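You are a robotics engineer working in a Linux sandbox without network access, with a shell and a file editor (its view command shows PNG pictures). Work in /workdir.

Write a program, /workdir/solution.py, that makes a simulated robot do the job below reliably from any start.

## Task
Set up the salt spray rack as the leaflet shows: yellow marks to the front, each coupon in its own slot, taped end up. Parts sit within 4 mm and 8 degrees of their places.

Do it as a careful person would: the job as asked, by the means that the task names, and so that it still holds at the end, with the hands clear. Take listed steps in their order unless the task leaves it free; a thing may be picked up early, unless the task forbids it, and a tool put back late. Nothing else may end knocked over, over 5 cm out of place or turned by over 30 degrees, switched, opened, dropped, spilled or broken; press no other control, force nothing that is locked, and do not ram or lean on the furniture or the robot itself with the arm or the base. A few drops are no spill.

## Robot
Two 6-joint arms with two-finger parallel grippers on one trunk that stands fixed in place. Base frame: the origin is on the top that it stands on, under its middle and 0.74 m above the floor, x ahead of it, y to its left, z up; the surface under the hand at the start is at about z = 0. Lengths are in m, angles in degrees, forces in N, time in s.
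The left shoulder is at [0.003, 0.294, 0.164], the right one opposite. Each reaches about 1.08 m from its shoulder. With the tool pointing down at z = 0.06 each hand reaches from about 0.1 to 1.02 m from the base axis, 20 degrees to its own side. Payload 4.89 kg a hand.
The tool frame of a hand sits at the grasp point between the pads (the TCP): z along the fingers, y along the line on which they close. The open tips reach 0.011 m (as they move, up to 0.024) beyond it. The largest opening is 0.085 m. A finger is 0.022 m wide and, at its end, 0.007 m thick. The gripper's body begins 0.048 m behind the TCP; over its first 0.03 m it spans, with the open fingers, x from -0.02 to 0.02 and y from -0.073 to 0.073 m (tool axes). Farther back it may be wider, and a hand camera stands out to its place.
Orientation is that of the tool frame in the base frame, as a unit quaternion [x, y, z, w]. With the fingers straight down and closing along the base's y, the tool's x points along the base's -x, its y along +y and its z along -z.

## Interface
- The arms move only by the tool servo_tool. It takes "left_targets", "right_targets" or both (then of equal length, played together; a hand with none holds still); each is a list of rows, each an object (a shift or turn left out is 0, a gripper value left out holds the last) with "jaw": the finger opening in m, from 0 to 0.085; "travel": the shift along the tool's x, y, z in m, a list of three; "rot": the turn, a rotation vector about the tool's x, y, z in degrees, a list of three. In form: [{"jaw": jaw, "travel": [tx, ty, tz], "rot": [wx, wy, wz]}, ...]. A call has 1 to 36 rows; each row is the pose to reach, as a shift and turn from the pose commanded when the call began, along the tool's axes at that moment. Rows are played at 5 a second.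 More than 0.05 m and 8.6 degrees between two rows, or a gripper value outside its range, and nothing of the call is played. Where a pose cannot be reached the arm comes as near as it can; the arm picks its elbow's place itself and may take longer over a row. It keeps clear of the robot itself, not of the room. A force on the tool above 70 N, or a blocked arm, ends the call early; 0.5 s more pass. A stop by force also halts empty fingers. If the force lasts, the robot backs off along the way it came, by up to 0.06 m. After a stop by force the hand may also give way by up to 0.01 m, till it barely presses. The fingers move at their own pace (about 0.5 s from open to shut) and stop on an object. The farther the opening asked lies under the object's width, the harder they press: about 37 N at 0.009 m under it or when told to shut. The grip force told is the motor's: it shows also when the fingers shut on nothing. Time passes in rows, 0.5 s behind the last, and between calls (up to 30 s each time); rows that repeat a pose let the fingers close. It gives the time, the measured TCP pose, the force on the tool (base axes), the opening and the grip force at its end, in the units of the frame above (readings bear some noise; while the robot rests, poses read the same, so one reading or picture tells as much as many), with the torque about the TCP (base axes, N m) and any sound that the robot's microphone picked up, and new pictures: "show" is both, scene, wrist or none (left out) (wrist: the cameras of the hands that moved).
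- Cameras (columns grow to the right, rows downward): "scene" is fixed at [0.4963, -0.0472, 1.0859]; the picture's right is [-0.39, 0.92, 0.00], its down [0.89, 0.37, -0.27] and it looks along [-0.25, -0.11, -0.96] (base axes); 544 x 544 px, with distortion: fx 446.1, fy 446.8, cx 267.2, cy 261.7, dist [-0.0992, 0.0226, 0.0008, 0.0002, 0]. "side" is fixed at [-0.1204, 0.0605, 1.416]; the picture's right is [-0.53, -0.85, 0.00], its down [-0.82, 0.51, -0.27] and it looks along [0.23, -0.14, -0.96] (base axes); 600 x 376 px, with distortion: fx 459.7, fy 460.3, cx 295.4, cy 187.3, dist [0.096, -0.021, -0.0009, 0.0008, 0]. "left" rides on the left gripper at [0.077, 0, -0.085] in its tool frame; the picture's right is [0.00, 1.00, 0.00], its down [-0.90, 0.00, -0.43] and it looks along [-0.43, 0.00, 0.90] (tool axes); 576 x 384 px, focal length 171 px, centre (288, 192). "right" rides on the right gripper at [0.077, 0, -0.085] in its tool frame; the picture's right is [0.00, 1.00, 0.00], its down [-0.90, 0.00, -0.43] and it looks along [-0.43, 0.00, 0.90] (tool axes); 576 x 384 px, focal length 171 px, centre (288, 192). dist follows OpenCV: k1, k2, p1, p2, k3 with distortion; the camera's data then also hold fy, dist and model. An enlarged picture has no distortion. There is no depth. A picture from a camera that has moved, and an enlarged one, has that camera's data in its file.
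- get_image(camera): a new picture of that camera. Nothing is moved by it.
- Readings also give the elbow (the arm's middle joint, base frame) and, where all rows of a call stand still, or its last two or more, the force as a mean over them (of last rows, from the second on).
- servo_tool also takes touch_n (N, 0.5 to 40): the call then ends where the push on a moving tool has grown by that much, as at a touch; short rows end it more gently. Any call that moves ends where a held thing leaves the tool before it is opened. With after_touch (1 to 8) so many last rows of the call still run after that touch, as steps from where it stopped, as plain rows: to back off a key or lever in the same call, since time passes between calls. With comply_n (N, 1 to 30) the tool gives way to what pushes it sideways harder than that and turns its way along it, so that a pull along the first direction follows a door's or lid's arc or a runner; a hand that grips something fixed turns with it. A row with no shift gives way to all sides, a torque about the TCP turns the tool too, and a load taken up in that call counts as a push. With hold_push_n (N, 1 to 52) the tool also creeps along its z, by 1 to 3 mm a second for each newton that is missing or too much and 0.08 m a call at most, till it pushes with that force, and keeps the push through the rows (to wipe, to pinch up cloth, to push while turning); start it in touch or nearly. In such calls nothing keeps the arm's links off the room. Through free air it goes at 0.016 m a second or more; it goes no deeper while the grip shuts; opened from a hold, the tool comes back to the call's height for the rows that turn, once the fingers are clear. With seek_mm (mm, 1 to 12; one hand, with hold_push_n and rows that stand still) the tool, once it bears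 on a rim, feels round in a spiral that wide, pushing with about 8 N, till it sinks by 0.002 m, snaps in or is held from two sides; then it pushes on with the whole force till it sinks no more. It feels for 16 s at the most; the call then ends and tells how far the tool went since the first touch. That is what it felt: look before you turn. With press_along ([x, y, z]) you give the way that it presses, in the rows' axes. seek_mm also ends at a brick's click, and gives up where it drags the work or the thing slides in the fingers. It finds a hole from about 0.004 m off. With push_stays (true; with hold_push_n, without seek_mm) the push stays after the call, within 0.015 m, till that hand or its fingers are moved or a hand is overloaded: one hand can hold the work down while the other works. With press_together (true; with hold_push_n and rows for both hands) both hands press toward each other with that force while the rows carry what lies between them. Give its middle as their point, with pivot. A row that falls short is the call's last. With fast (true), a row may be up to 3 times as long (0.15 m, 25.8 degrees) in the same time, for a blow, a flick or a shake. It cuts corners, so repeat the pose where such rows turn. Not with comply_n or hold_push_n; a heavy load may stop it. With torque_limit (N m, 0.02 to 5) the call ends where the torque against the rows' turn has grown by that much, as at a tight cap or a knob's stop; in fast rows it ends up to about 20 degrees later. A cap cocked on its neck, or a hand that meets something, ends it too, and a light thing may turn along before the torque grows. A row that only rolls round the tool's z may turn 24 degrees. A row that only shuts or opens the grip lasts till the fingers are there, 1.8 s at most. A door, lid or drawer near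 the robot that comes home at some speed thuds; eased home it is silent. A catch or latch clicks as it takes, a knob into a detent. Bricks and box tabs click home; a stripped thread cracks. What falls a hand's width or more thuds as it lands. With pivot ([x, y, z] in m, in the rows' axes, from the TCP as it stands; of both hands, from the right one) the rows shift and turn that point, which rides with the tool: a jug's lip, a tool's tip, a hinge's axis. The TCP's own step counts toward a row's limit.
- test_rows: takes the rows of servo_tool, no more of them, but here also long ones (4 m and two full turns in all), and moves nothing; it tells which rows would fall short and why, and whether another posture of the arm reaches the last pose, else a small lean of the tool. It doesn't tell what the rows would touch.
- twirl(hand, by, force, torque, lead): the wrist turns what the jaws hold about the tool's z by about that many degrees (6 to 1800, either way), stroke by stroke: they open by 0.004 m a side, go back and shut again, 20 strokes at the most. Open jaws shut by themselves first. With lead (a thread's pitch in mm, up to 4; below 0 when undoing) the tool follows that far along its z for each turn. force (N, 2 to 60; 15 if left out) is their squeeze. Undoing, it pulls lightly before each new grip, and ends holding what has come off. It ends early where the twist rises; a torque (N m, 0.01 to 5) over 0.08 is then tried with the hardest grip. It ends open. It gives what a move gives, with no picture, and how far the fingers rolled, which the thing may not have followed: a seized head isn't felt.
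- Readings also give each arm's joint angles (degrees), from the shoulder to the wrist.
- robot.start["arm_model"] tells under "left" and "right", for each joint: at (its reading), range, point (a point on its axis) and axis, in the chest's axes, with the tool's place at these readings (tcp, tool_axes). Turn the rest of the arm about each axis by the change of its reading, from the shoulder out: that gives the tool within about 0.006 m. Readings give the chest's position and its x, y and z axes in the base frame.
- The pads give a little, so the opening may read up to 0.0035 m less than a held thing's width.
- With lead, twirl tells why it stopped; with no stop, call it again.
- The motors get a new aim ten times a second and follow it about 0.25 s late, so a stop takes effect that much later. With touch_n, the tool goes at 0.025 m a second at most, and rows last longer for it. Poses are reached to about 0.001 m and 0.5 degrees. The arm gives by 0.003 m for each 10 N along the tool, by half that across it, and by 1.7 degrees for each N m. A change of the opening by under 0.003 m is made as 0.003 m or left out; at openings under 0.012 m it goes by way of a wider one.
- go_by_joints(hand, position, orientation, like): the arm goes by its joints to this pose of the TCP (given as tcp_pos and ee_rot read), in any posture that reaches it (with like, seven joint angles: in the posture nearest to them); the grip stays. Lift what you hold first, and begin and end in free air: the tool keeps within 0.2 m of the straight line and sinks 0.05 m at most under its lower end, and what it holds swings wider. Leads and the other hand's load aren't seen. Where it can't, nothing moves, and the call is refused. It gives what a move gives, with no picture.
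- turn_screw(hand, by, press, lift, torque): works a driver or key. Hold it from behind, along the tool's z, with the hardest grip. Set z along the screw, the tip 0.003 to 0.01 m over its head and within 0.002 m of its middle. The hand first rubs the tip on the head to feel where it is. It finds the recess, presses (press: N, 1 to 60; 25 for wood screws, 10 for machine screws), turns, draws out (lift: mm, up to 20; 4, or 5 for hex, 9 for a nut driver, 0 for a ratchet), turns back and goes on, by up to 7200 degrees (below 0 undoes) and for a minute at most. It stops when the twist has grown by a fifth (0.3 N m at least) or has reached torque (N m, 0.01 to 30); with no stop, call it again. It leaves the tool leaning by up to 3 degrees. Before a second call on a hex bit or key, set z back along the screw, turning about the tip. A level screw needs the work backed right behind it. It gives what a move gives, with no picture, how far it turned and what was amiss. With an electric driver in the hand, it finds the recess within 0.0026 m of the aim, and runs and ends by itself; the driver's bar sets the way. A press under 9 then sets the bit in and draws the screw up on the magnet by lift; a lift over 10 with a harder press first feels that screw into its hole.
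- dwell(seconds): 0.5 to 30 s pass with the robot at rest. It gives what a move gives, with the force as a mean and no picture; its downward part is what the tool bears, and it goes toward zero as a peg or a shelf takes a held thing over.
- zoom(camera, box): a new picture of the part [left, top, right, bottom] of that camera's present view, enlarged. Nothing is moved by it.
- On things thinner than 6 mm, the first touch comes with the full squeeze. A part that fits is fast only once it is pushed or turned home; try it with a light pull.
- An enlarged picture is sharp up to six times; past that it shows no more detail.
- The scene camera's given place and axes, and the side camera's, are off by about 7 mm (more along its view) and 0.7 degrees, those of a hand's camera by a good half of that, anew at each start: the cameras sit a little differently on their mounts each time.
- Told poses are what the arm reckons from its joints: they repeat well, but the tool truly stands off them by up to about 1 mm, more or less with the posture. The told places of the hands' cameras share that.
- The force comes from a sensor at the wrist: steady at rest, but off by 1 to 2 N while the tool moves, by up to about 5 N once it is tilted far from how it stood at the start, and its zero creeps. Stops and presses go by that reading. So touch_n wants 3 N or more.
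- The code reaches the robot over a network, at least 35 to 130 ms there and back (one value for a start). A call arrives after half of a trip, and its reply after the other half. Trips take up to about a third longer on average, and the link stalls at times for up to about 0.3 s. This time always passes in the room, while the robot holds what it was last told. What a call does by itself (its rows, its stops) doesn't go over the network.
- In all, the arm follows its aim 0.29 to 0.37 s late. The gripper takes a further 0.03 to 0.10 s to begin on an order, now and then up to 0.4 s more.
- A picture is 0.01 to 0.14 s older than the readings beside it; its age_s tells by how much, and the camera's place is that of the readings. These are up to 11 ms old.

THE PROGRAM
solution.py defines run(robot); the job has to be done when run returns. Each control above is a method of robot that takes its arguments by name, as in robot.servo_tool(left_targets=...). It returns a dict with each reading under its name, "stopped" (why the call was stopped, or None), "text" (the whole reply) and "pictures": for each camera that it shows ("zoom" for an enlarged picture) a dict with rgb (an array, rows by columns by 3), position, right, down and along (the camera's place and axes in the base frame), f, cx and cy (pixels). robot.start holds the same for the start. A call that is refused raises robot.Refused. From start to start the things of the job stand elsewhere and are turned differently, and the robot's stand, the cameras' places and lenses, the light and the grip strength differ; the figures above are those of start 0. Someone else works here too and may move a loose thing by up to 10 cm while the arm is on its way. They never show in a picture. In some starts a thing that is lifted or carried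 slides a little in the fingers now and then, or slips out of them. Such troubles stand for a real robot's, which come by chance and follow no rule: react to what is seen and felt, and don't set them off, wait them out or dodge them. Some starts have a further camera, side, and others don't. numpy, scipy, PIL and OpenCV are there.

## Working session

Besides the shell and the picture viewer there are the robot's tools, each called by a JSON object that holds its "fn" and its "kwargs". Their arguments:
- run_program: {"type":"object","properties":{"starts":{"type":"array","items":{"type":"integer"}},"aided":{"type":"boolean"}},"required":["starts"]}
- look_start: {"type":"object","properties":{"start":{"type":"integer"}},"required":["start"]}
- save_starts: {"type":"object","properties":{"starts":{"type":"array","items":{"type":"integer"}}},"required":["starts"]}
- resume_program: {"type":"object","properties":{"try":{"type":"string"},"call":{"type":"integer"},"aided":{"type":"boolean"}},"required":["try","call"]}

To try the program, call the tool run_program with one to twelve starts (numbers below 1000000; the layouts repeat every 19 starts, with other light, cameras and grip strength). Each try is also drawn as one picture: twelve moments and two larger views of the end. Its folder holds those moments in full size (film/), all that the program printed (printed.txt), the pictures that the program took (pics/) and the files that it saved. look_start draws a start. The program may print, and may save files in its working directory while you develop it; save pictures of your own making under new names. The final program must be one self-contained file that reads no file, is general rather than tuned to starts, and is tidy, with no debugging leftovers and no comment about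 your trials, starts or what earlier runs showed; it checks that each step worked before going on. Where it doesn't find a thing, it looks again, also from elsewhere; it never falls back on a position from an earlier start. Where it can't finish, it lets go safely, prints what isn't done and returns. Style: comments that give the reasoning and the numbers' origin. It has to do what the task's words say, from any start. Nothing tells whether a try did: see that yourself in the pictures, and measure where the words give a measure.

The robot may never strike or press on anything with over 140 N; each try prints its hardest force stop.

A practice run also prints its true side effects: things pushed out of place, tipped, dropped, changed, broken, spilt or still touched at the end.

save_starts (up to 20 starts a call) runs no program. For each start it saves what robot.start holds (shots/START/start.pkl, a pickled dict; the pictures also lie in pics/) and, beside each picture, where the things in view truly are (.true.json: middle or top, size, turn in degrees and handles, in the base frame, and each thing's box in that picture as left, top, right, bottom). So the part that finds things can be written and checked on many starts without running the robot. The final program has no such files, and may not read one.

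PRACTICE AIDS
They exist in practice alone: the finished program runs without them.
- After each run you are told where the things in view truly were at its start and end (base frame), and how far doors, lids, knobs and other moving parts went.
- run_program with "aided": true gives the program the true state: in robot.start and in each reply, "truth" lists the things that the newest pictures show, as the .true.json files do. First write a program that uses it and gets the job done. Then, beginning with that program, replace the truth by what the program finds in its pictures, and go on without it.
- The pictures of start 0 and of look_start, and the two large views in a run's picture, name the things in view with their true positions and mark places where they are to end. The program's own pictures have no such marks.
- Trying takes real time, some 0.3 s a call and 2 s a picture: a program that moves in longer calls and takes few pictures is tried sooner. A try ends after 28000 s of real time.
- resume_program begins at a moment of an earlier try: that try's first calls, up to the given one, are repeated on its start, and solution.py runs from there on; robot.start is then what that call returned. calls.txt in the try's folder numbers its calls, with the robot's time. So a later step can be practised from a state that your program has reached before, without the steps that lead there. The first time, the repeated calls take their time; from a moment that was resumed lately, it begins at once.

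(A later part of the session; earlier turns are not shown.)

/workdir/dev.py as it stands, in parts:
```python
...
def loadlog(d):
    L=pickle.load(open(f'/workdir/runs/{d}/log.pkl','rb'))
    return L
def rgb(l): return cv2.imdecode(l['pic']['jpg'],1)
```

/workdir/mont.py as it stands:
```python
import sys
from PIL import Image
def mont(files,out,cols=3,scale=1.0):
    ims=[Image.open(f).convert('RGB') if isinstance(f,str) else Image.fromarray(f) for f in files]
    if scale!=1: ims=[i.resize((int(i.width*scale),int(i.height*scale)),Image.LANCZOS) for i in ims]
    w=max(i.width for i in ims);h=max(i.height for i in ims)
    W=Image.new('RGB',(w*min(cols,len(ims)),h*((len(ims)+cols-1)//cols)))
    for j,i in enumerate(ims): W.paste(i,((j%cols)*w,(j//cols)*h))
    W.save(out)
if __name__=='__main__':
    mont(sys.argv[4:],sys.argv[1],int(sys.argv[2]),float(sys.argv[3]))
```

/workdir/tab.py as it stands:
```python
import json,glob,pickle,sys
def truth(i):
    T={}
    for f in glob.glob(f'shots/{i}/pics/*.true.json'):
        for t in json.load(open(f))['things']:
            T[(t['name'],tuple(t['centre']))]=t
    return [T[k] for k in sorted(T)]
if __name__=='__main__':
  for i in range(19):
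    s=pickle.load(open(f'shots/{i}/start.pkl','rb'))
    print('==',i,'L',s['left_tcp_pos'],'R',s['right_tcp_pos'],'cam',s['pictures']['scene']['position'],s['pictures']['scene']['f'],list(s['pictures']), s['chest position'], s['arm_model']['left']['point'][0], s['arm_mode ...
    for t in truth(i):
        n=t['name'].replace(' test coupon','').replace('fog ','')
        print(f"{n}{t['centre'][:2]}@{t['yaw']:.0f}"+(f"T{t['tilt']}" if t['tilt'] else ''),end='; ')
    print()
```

View /workdir/v/a.png

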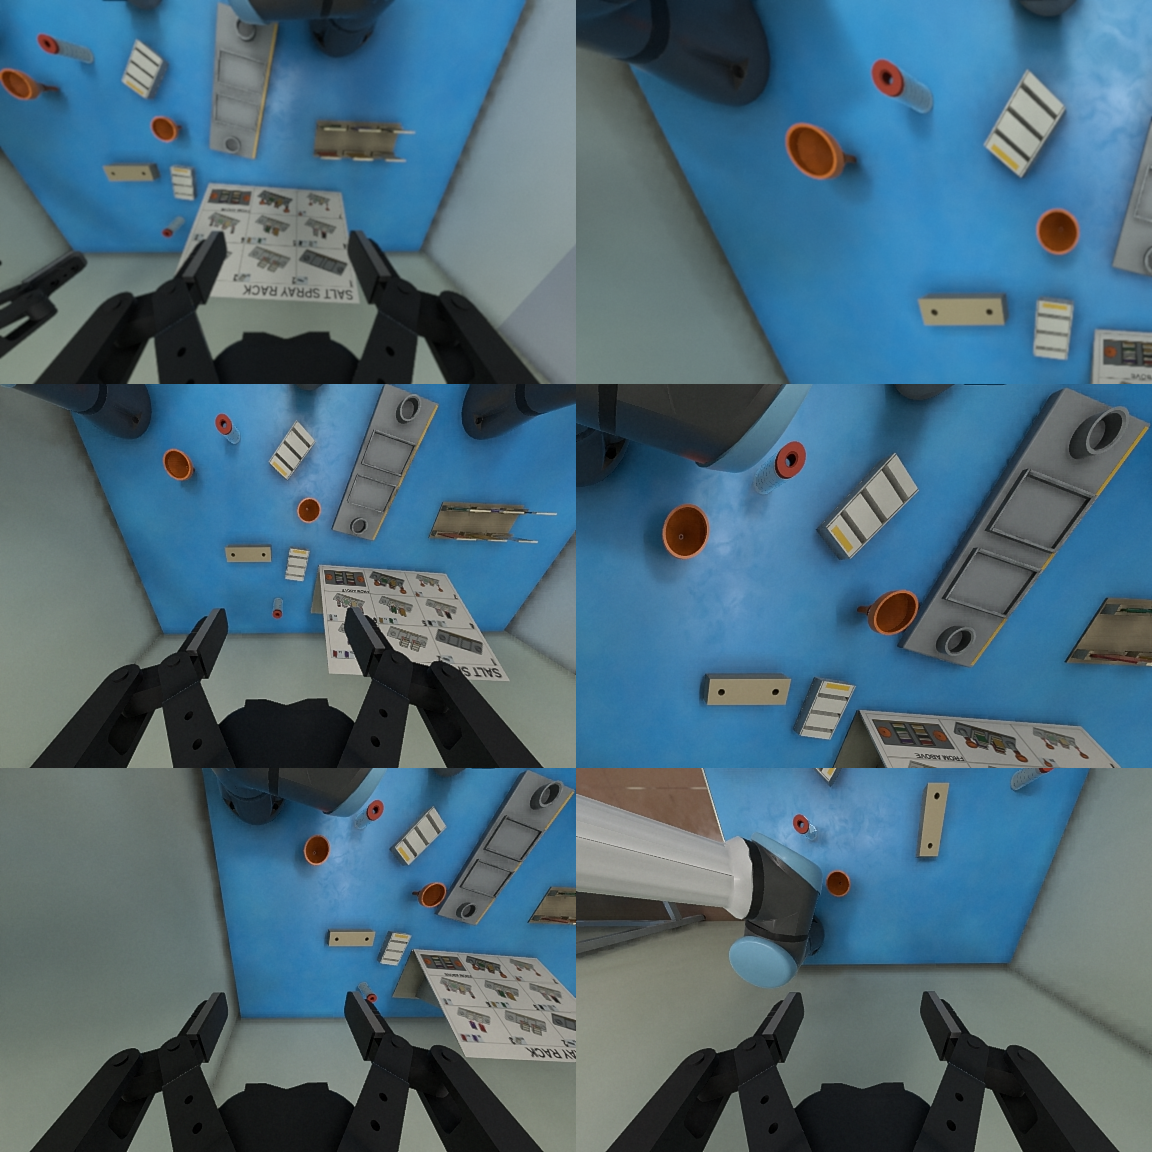

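View /workdir/v/b.png

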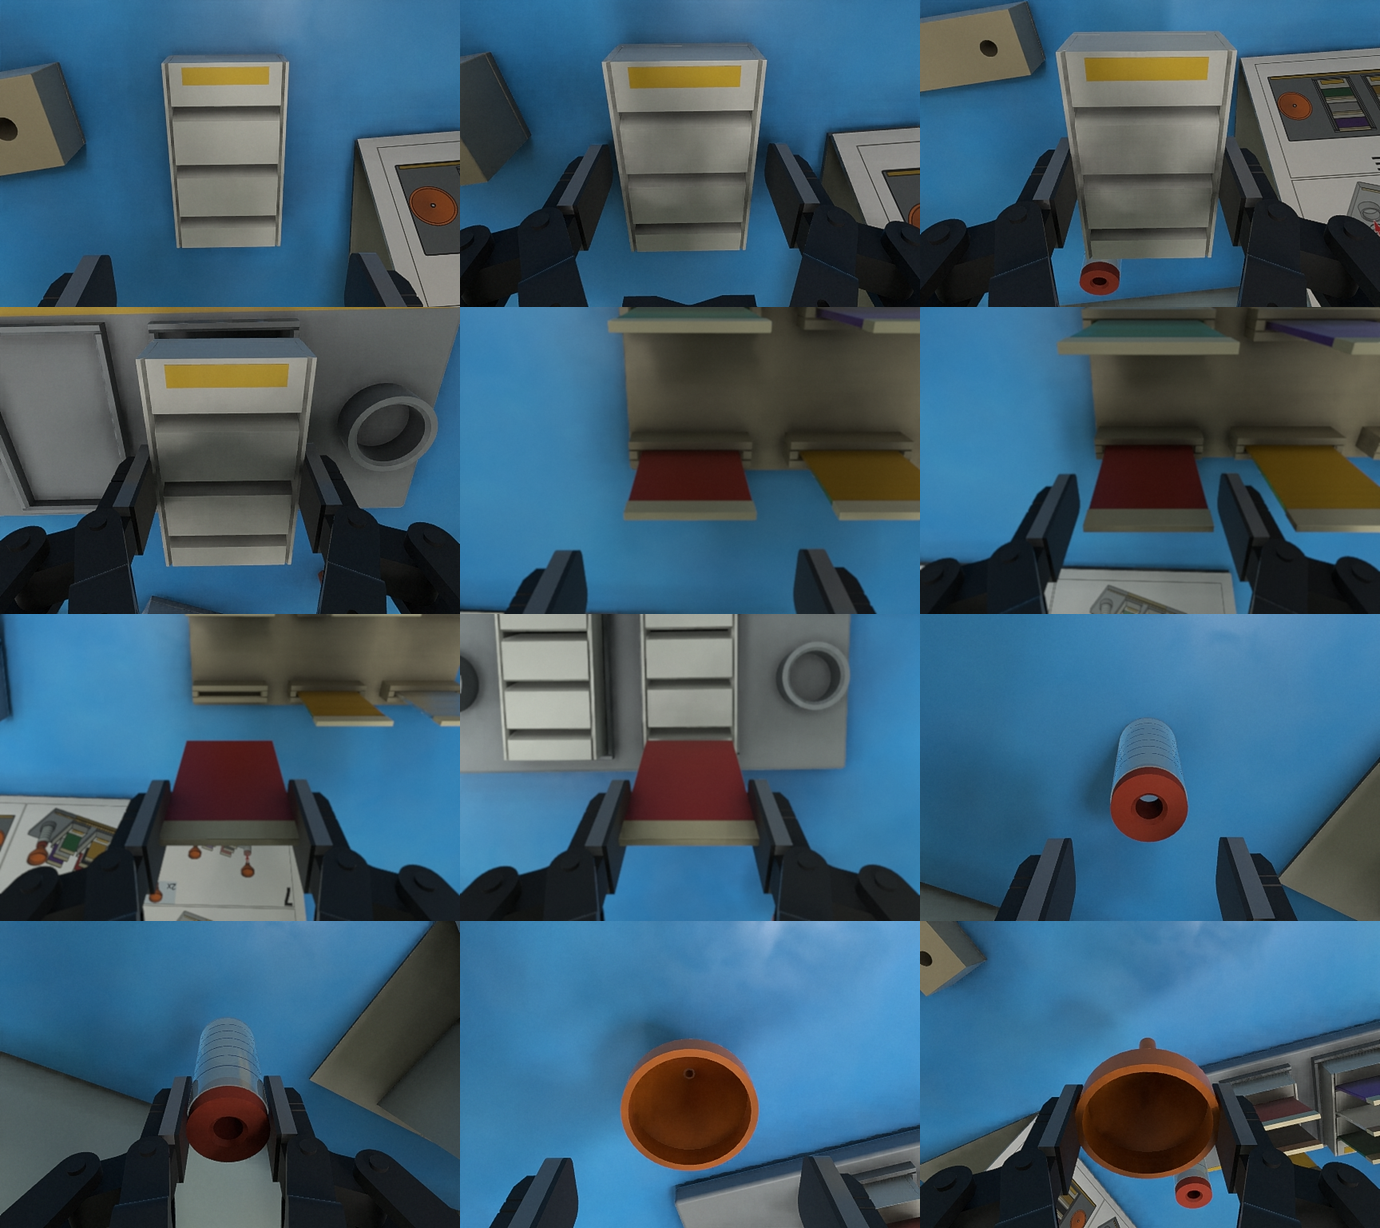

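```bash
cd /workdir && python3 -c "
from dev import *
exec(open('src/10_geom.py').read())
L=pickle.load(open('runs/003_start12/e1.pkl','rb'))
print([(i,l['tag']) for i,l in enumerate(L)])
L=loadlog('006_start6')
print(set(t['name'] for l in L for t in l['truth']))
print([t for t in L[10]['truth'] if 'stand' in t['name'] or 'leaf' in t['name'] or 'rest' in t['name']])
ims=[]
for r in ('006_start0','006_start4','006_start5','006_start6','006_start7','006_start10','006_start11','006_start13','006_start15','006_start18','006_start22','005_start3'):
    L=loadlog(r);ims.append(rgb([l for l in L if l['tag']=='wide:purple'][0]))
mont(ims,'v/a.png',3,.8)
"
```

```text
[(0, 'base'), (1, 'base'), (2, 'base'), (3, 'base'), (4, 'base'), (5, 'base'), (6, 'base'), (7, 'base'), (8, 'base'), (9, 'base'), (10, 'base'), (11, 'base'), (12, 'base'), (13, 'base'), (14, 'base'), (15, 'base'), (16, 'base'), (17, 'base'), (18, 'base'), (19, 'base'), (20, 'base'), (21, 'comb'), (22, 'comb'), (23, 'comb'), (24, 'comb'), (25, 'comb'), (26, 'comb'), (27, 'comb'), (28, 'funnel'), (29, 'funnel'), (30, 'funnel'), (31, 'funnel'), (32, 'coll'), (33, 'coll'), (34, 'coll'), (35, 'stand'), (36, 'stand'), (37, 'stand'), (38, 'stand'), (39, 'stand'), (40, 'stand'), (41, 'stand'), (42, 'stand'), (43, 'stand'), (44, 'stand'), (45, 'stand'), (46, 'stand'), (47, 'grip90_0.085'), (48, 'grip90_0.085'), (49, 'grip90_0.058'), (50, 'grip90_0.058'), (51, 'grip90_0.032'), (52, 'grip90_0.032'), (53, 'grip90_0.012'), (54, 'grip90_0.012'), (55, 'grip90_0.0'), (56, 'grip90_0.0'), (57, 'grip0_0.085'), (58, 'grip0_0.058'), (59, 'grip0_0.032'), (60, 'grip0_0.012'), (61, 'grip0_0.0'), (62, 'mast')]
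{'funnel rest', 'fog funnel', 'fog collector', 'brass test coupon', 'purple test coupon', 'red test coupon', 'coupon stand', 'nickel test coupon', 'leaflet', 'green test coupon', 'salt rack base', 'slotted comb', 'black test coupon'}
[{'name': 'leaflet', 'centre': [0.591, 0.011, 0.133], 'size': [0.42, 0.193, 0.265], 'yaw': -92.0, 'tilt': 0, 'foot_top_z': [0.0, 0.265]}]Traceback (most recent call last):
  File "<string>", line 11, in <module>
    L=loadlog(r);ims.append(rgb([l for l in L if l['tag']=='wide:purple'][0]))
                                ~~~~~~~~~~~~~~~~~~~~~~~~~~~~~~~~~~~~~~~~~^^^
IndexError: list index out of range
```

View /workdir/v/a.png

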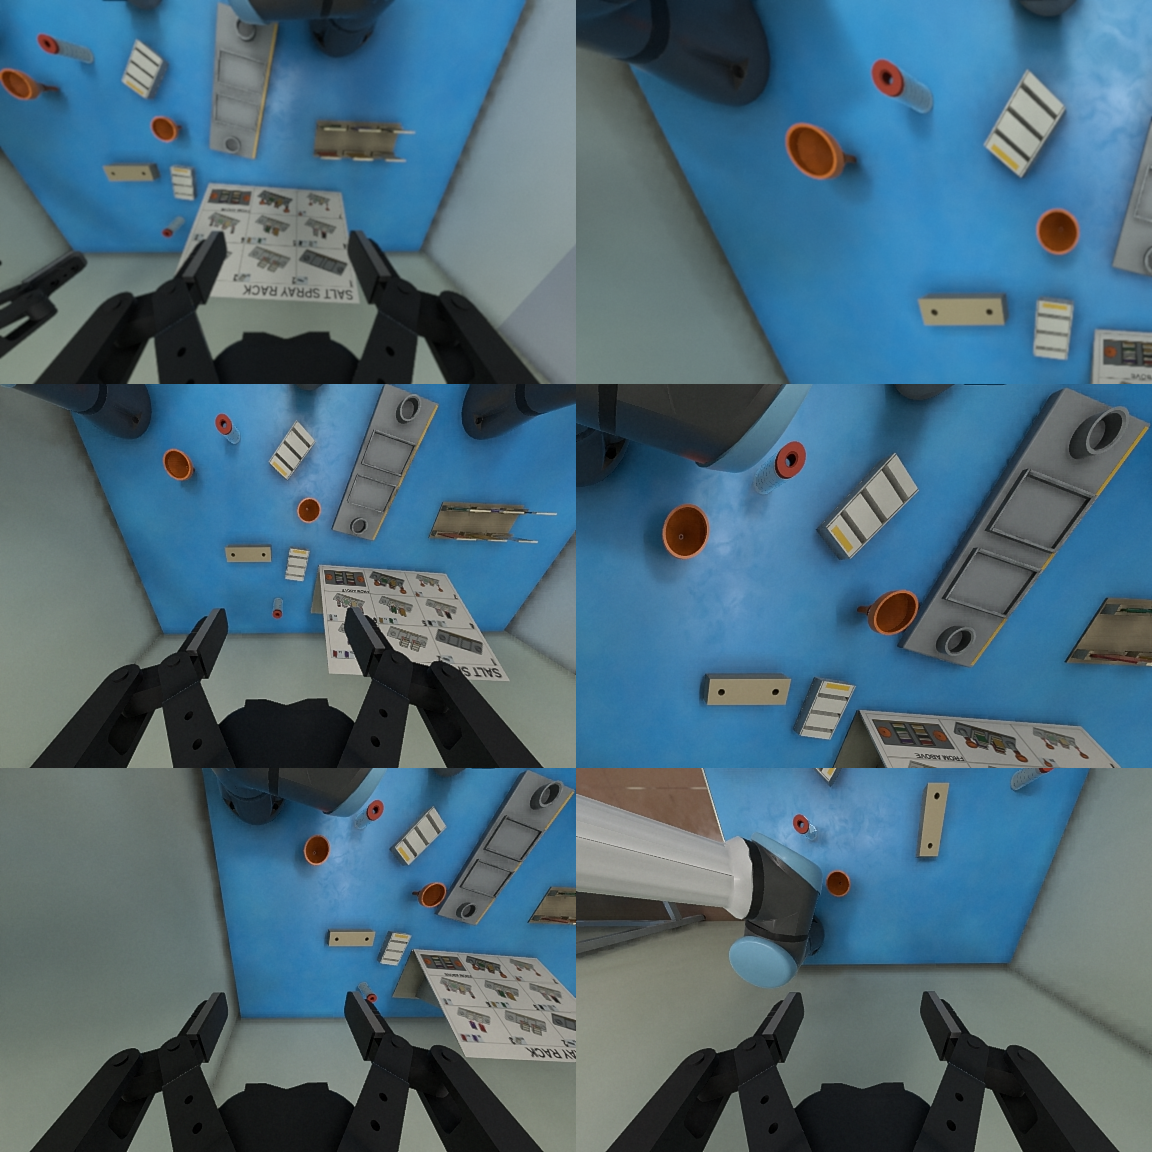

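```bash
cd /workdir && python3 -c "
from dev import *
ims=[]
for r in ('006_start0','006_start4','006_start5','006_start6','006_start7','006_start10','006_start11','006_start13','006_start15','006_start18','006_start22','005_start3'):
    L=loadlog(r);c=[l for l in L if l['tag'] in('wide:purple','wide:red')]
    if c: ims.append(rgb(c[0]))
mont(ims,'v/a.png',3,.8)
"
```

```text
(no output)
```

View /workdir/v/a.png

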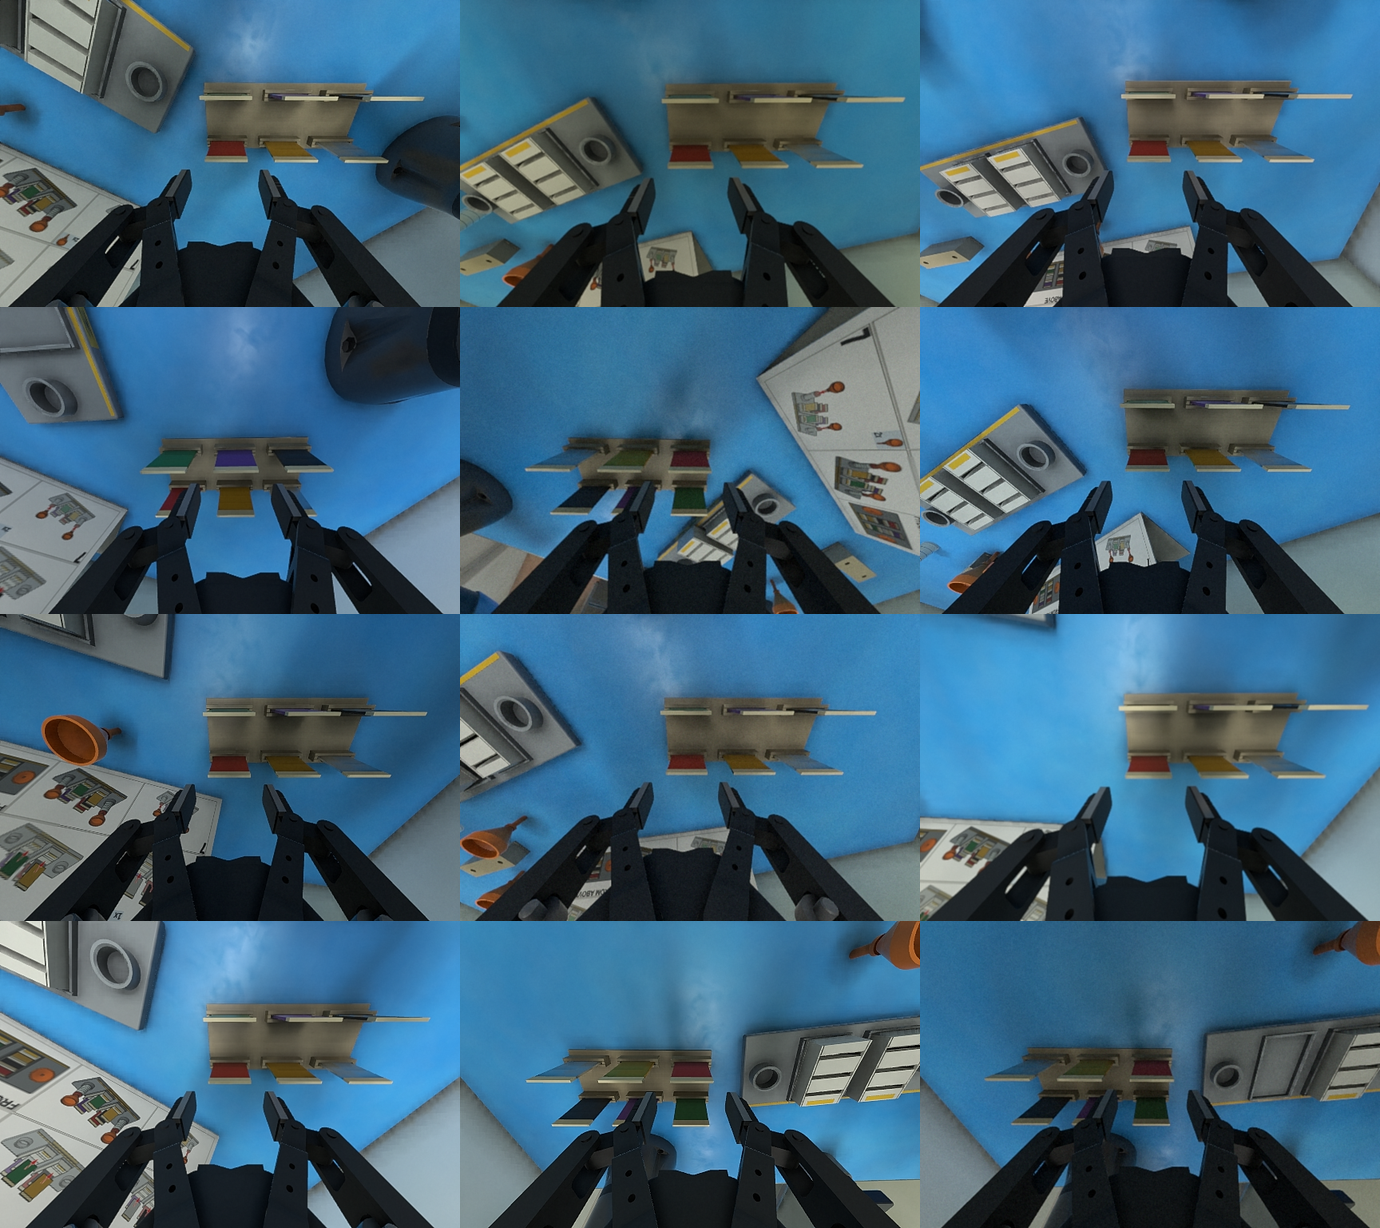

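```bash
cd /workdir && python3 -c "
from dev import *
L=pickle.load(open('runs/003_start12/e1.pkl','rb'))
mont([np.clip(L[i]['pic']['rgb']*1.3,0,255).astype('u1') for i in (23,26,29,31,33,34,37,44)],'v/a.png',2,1)
"
```

```text
(no output)
```

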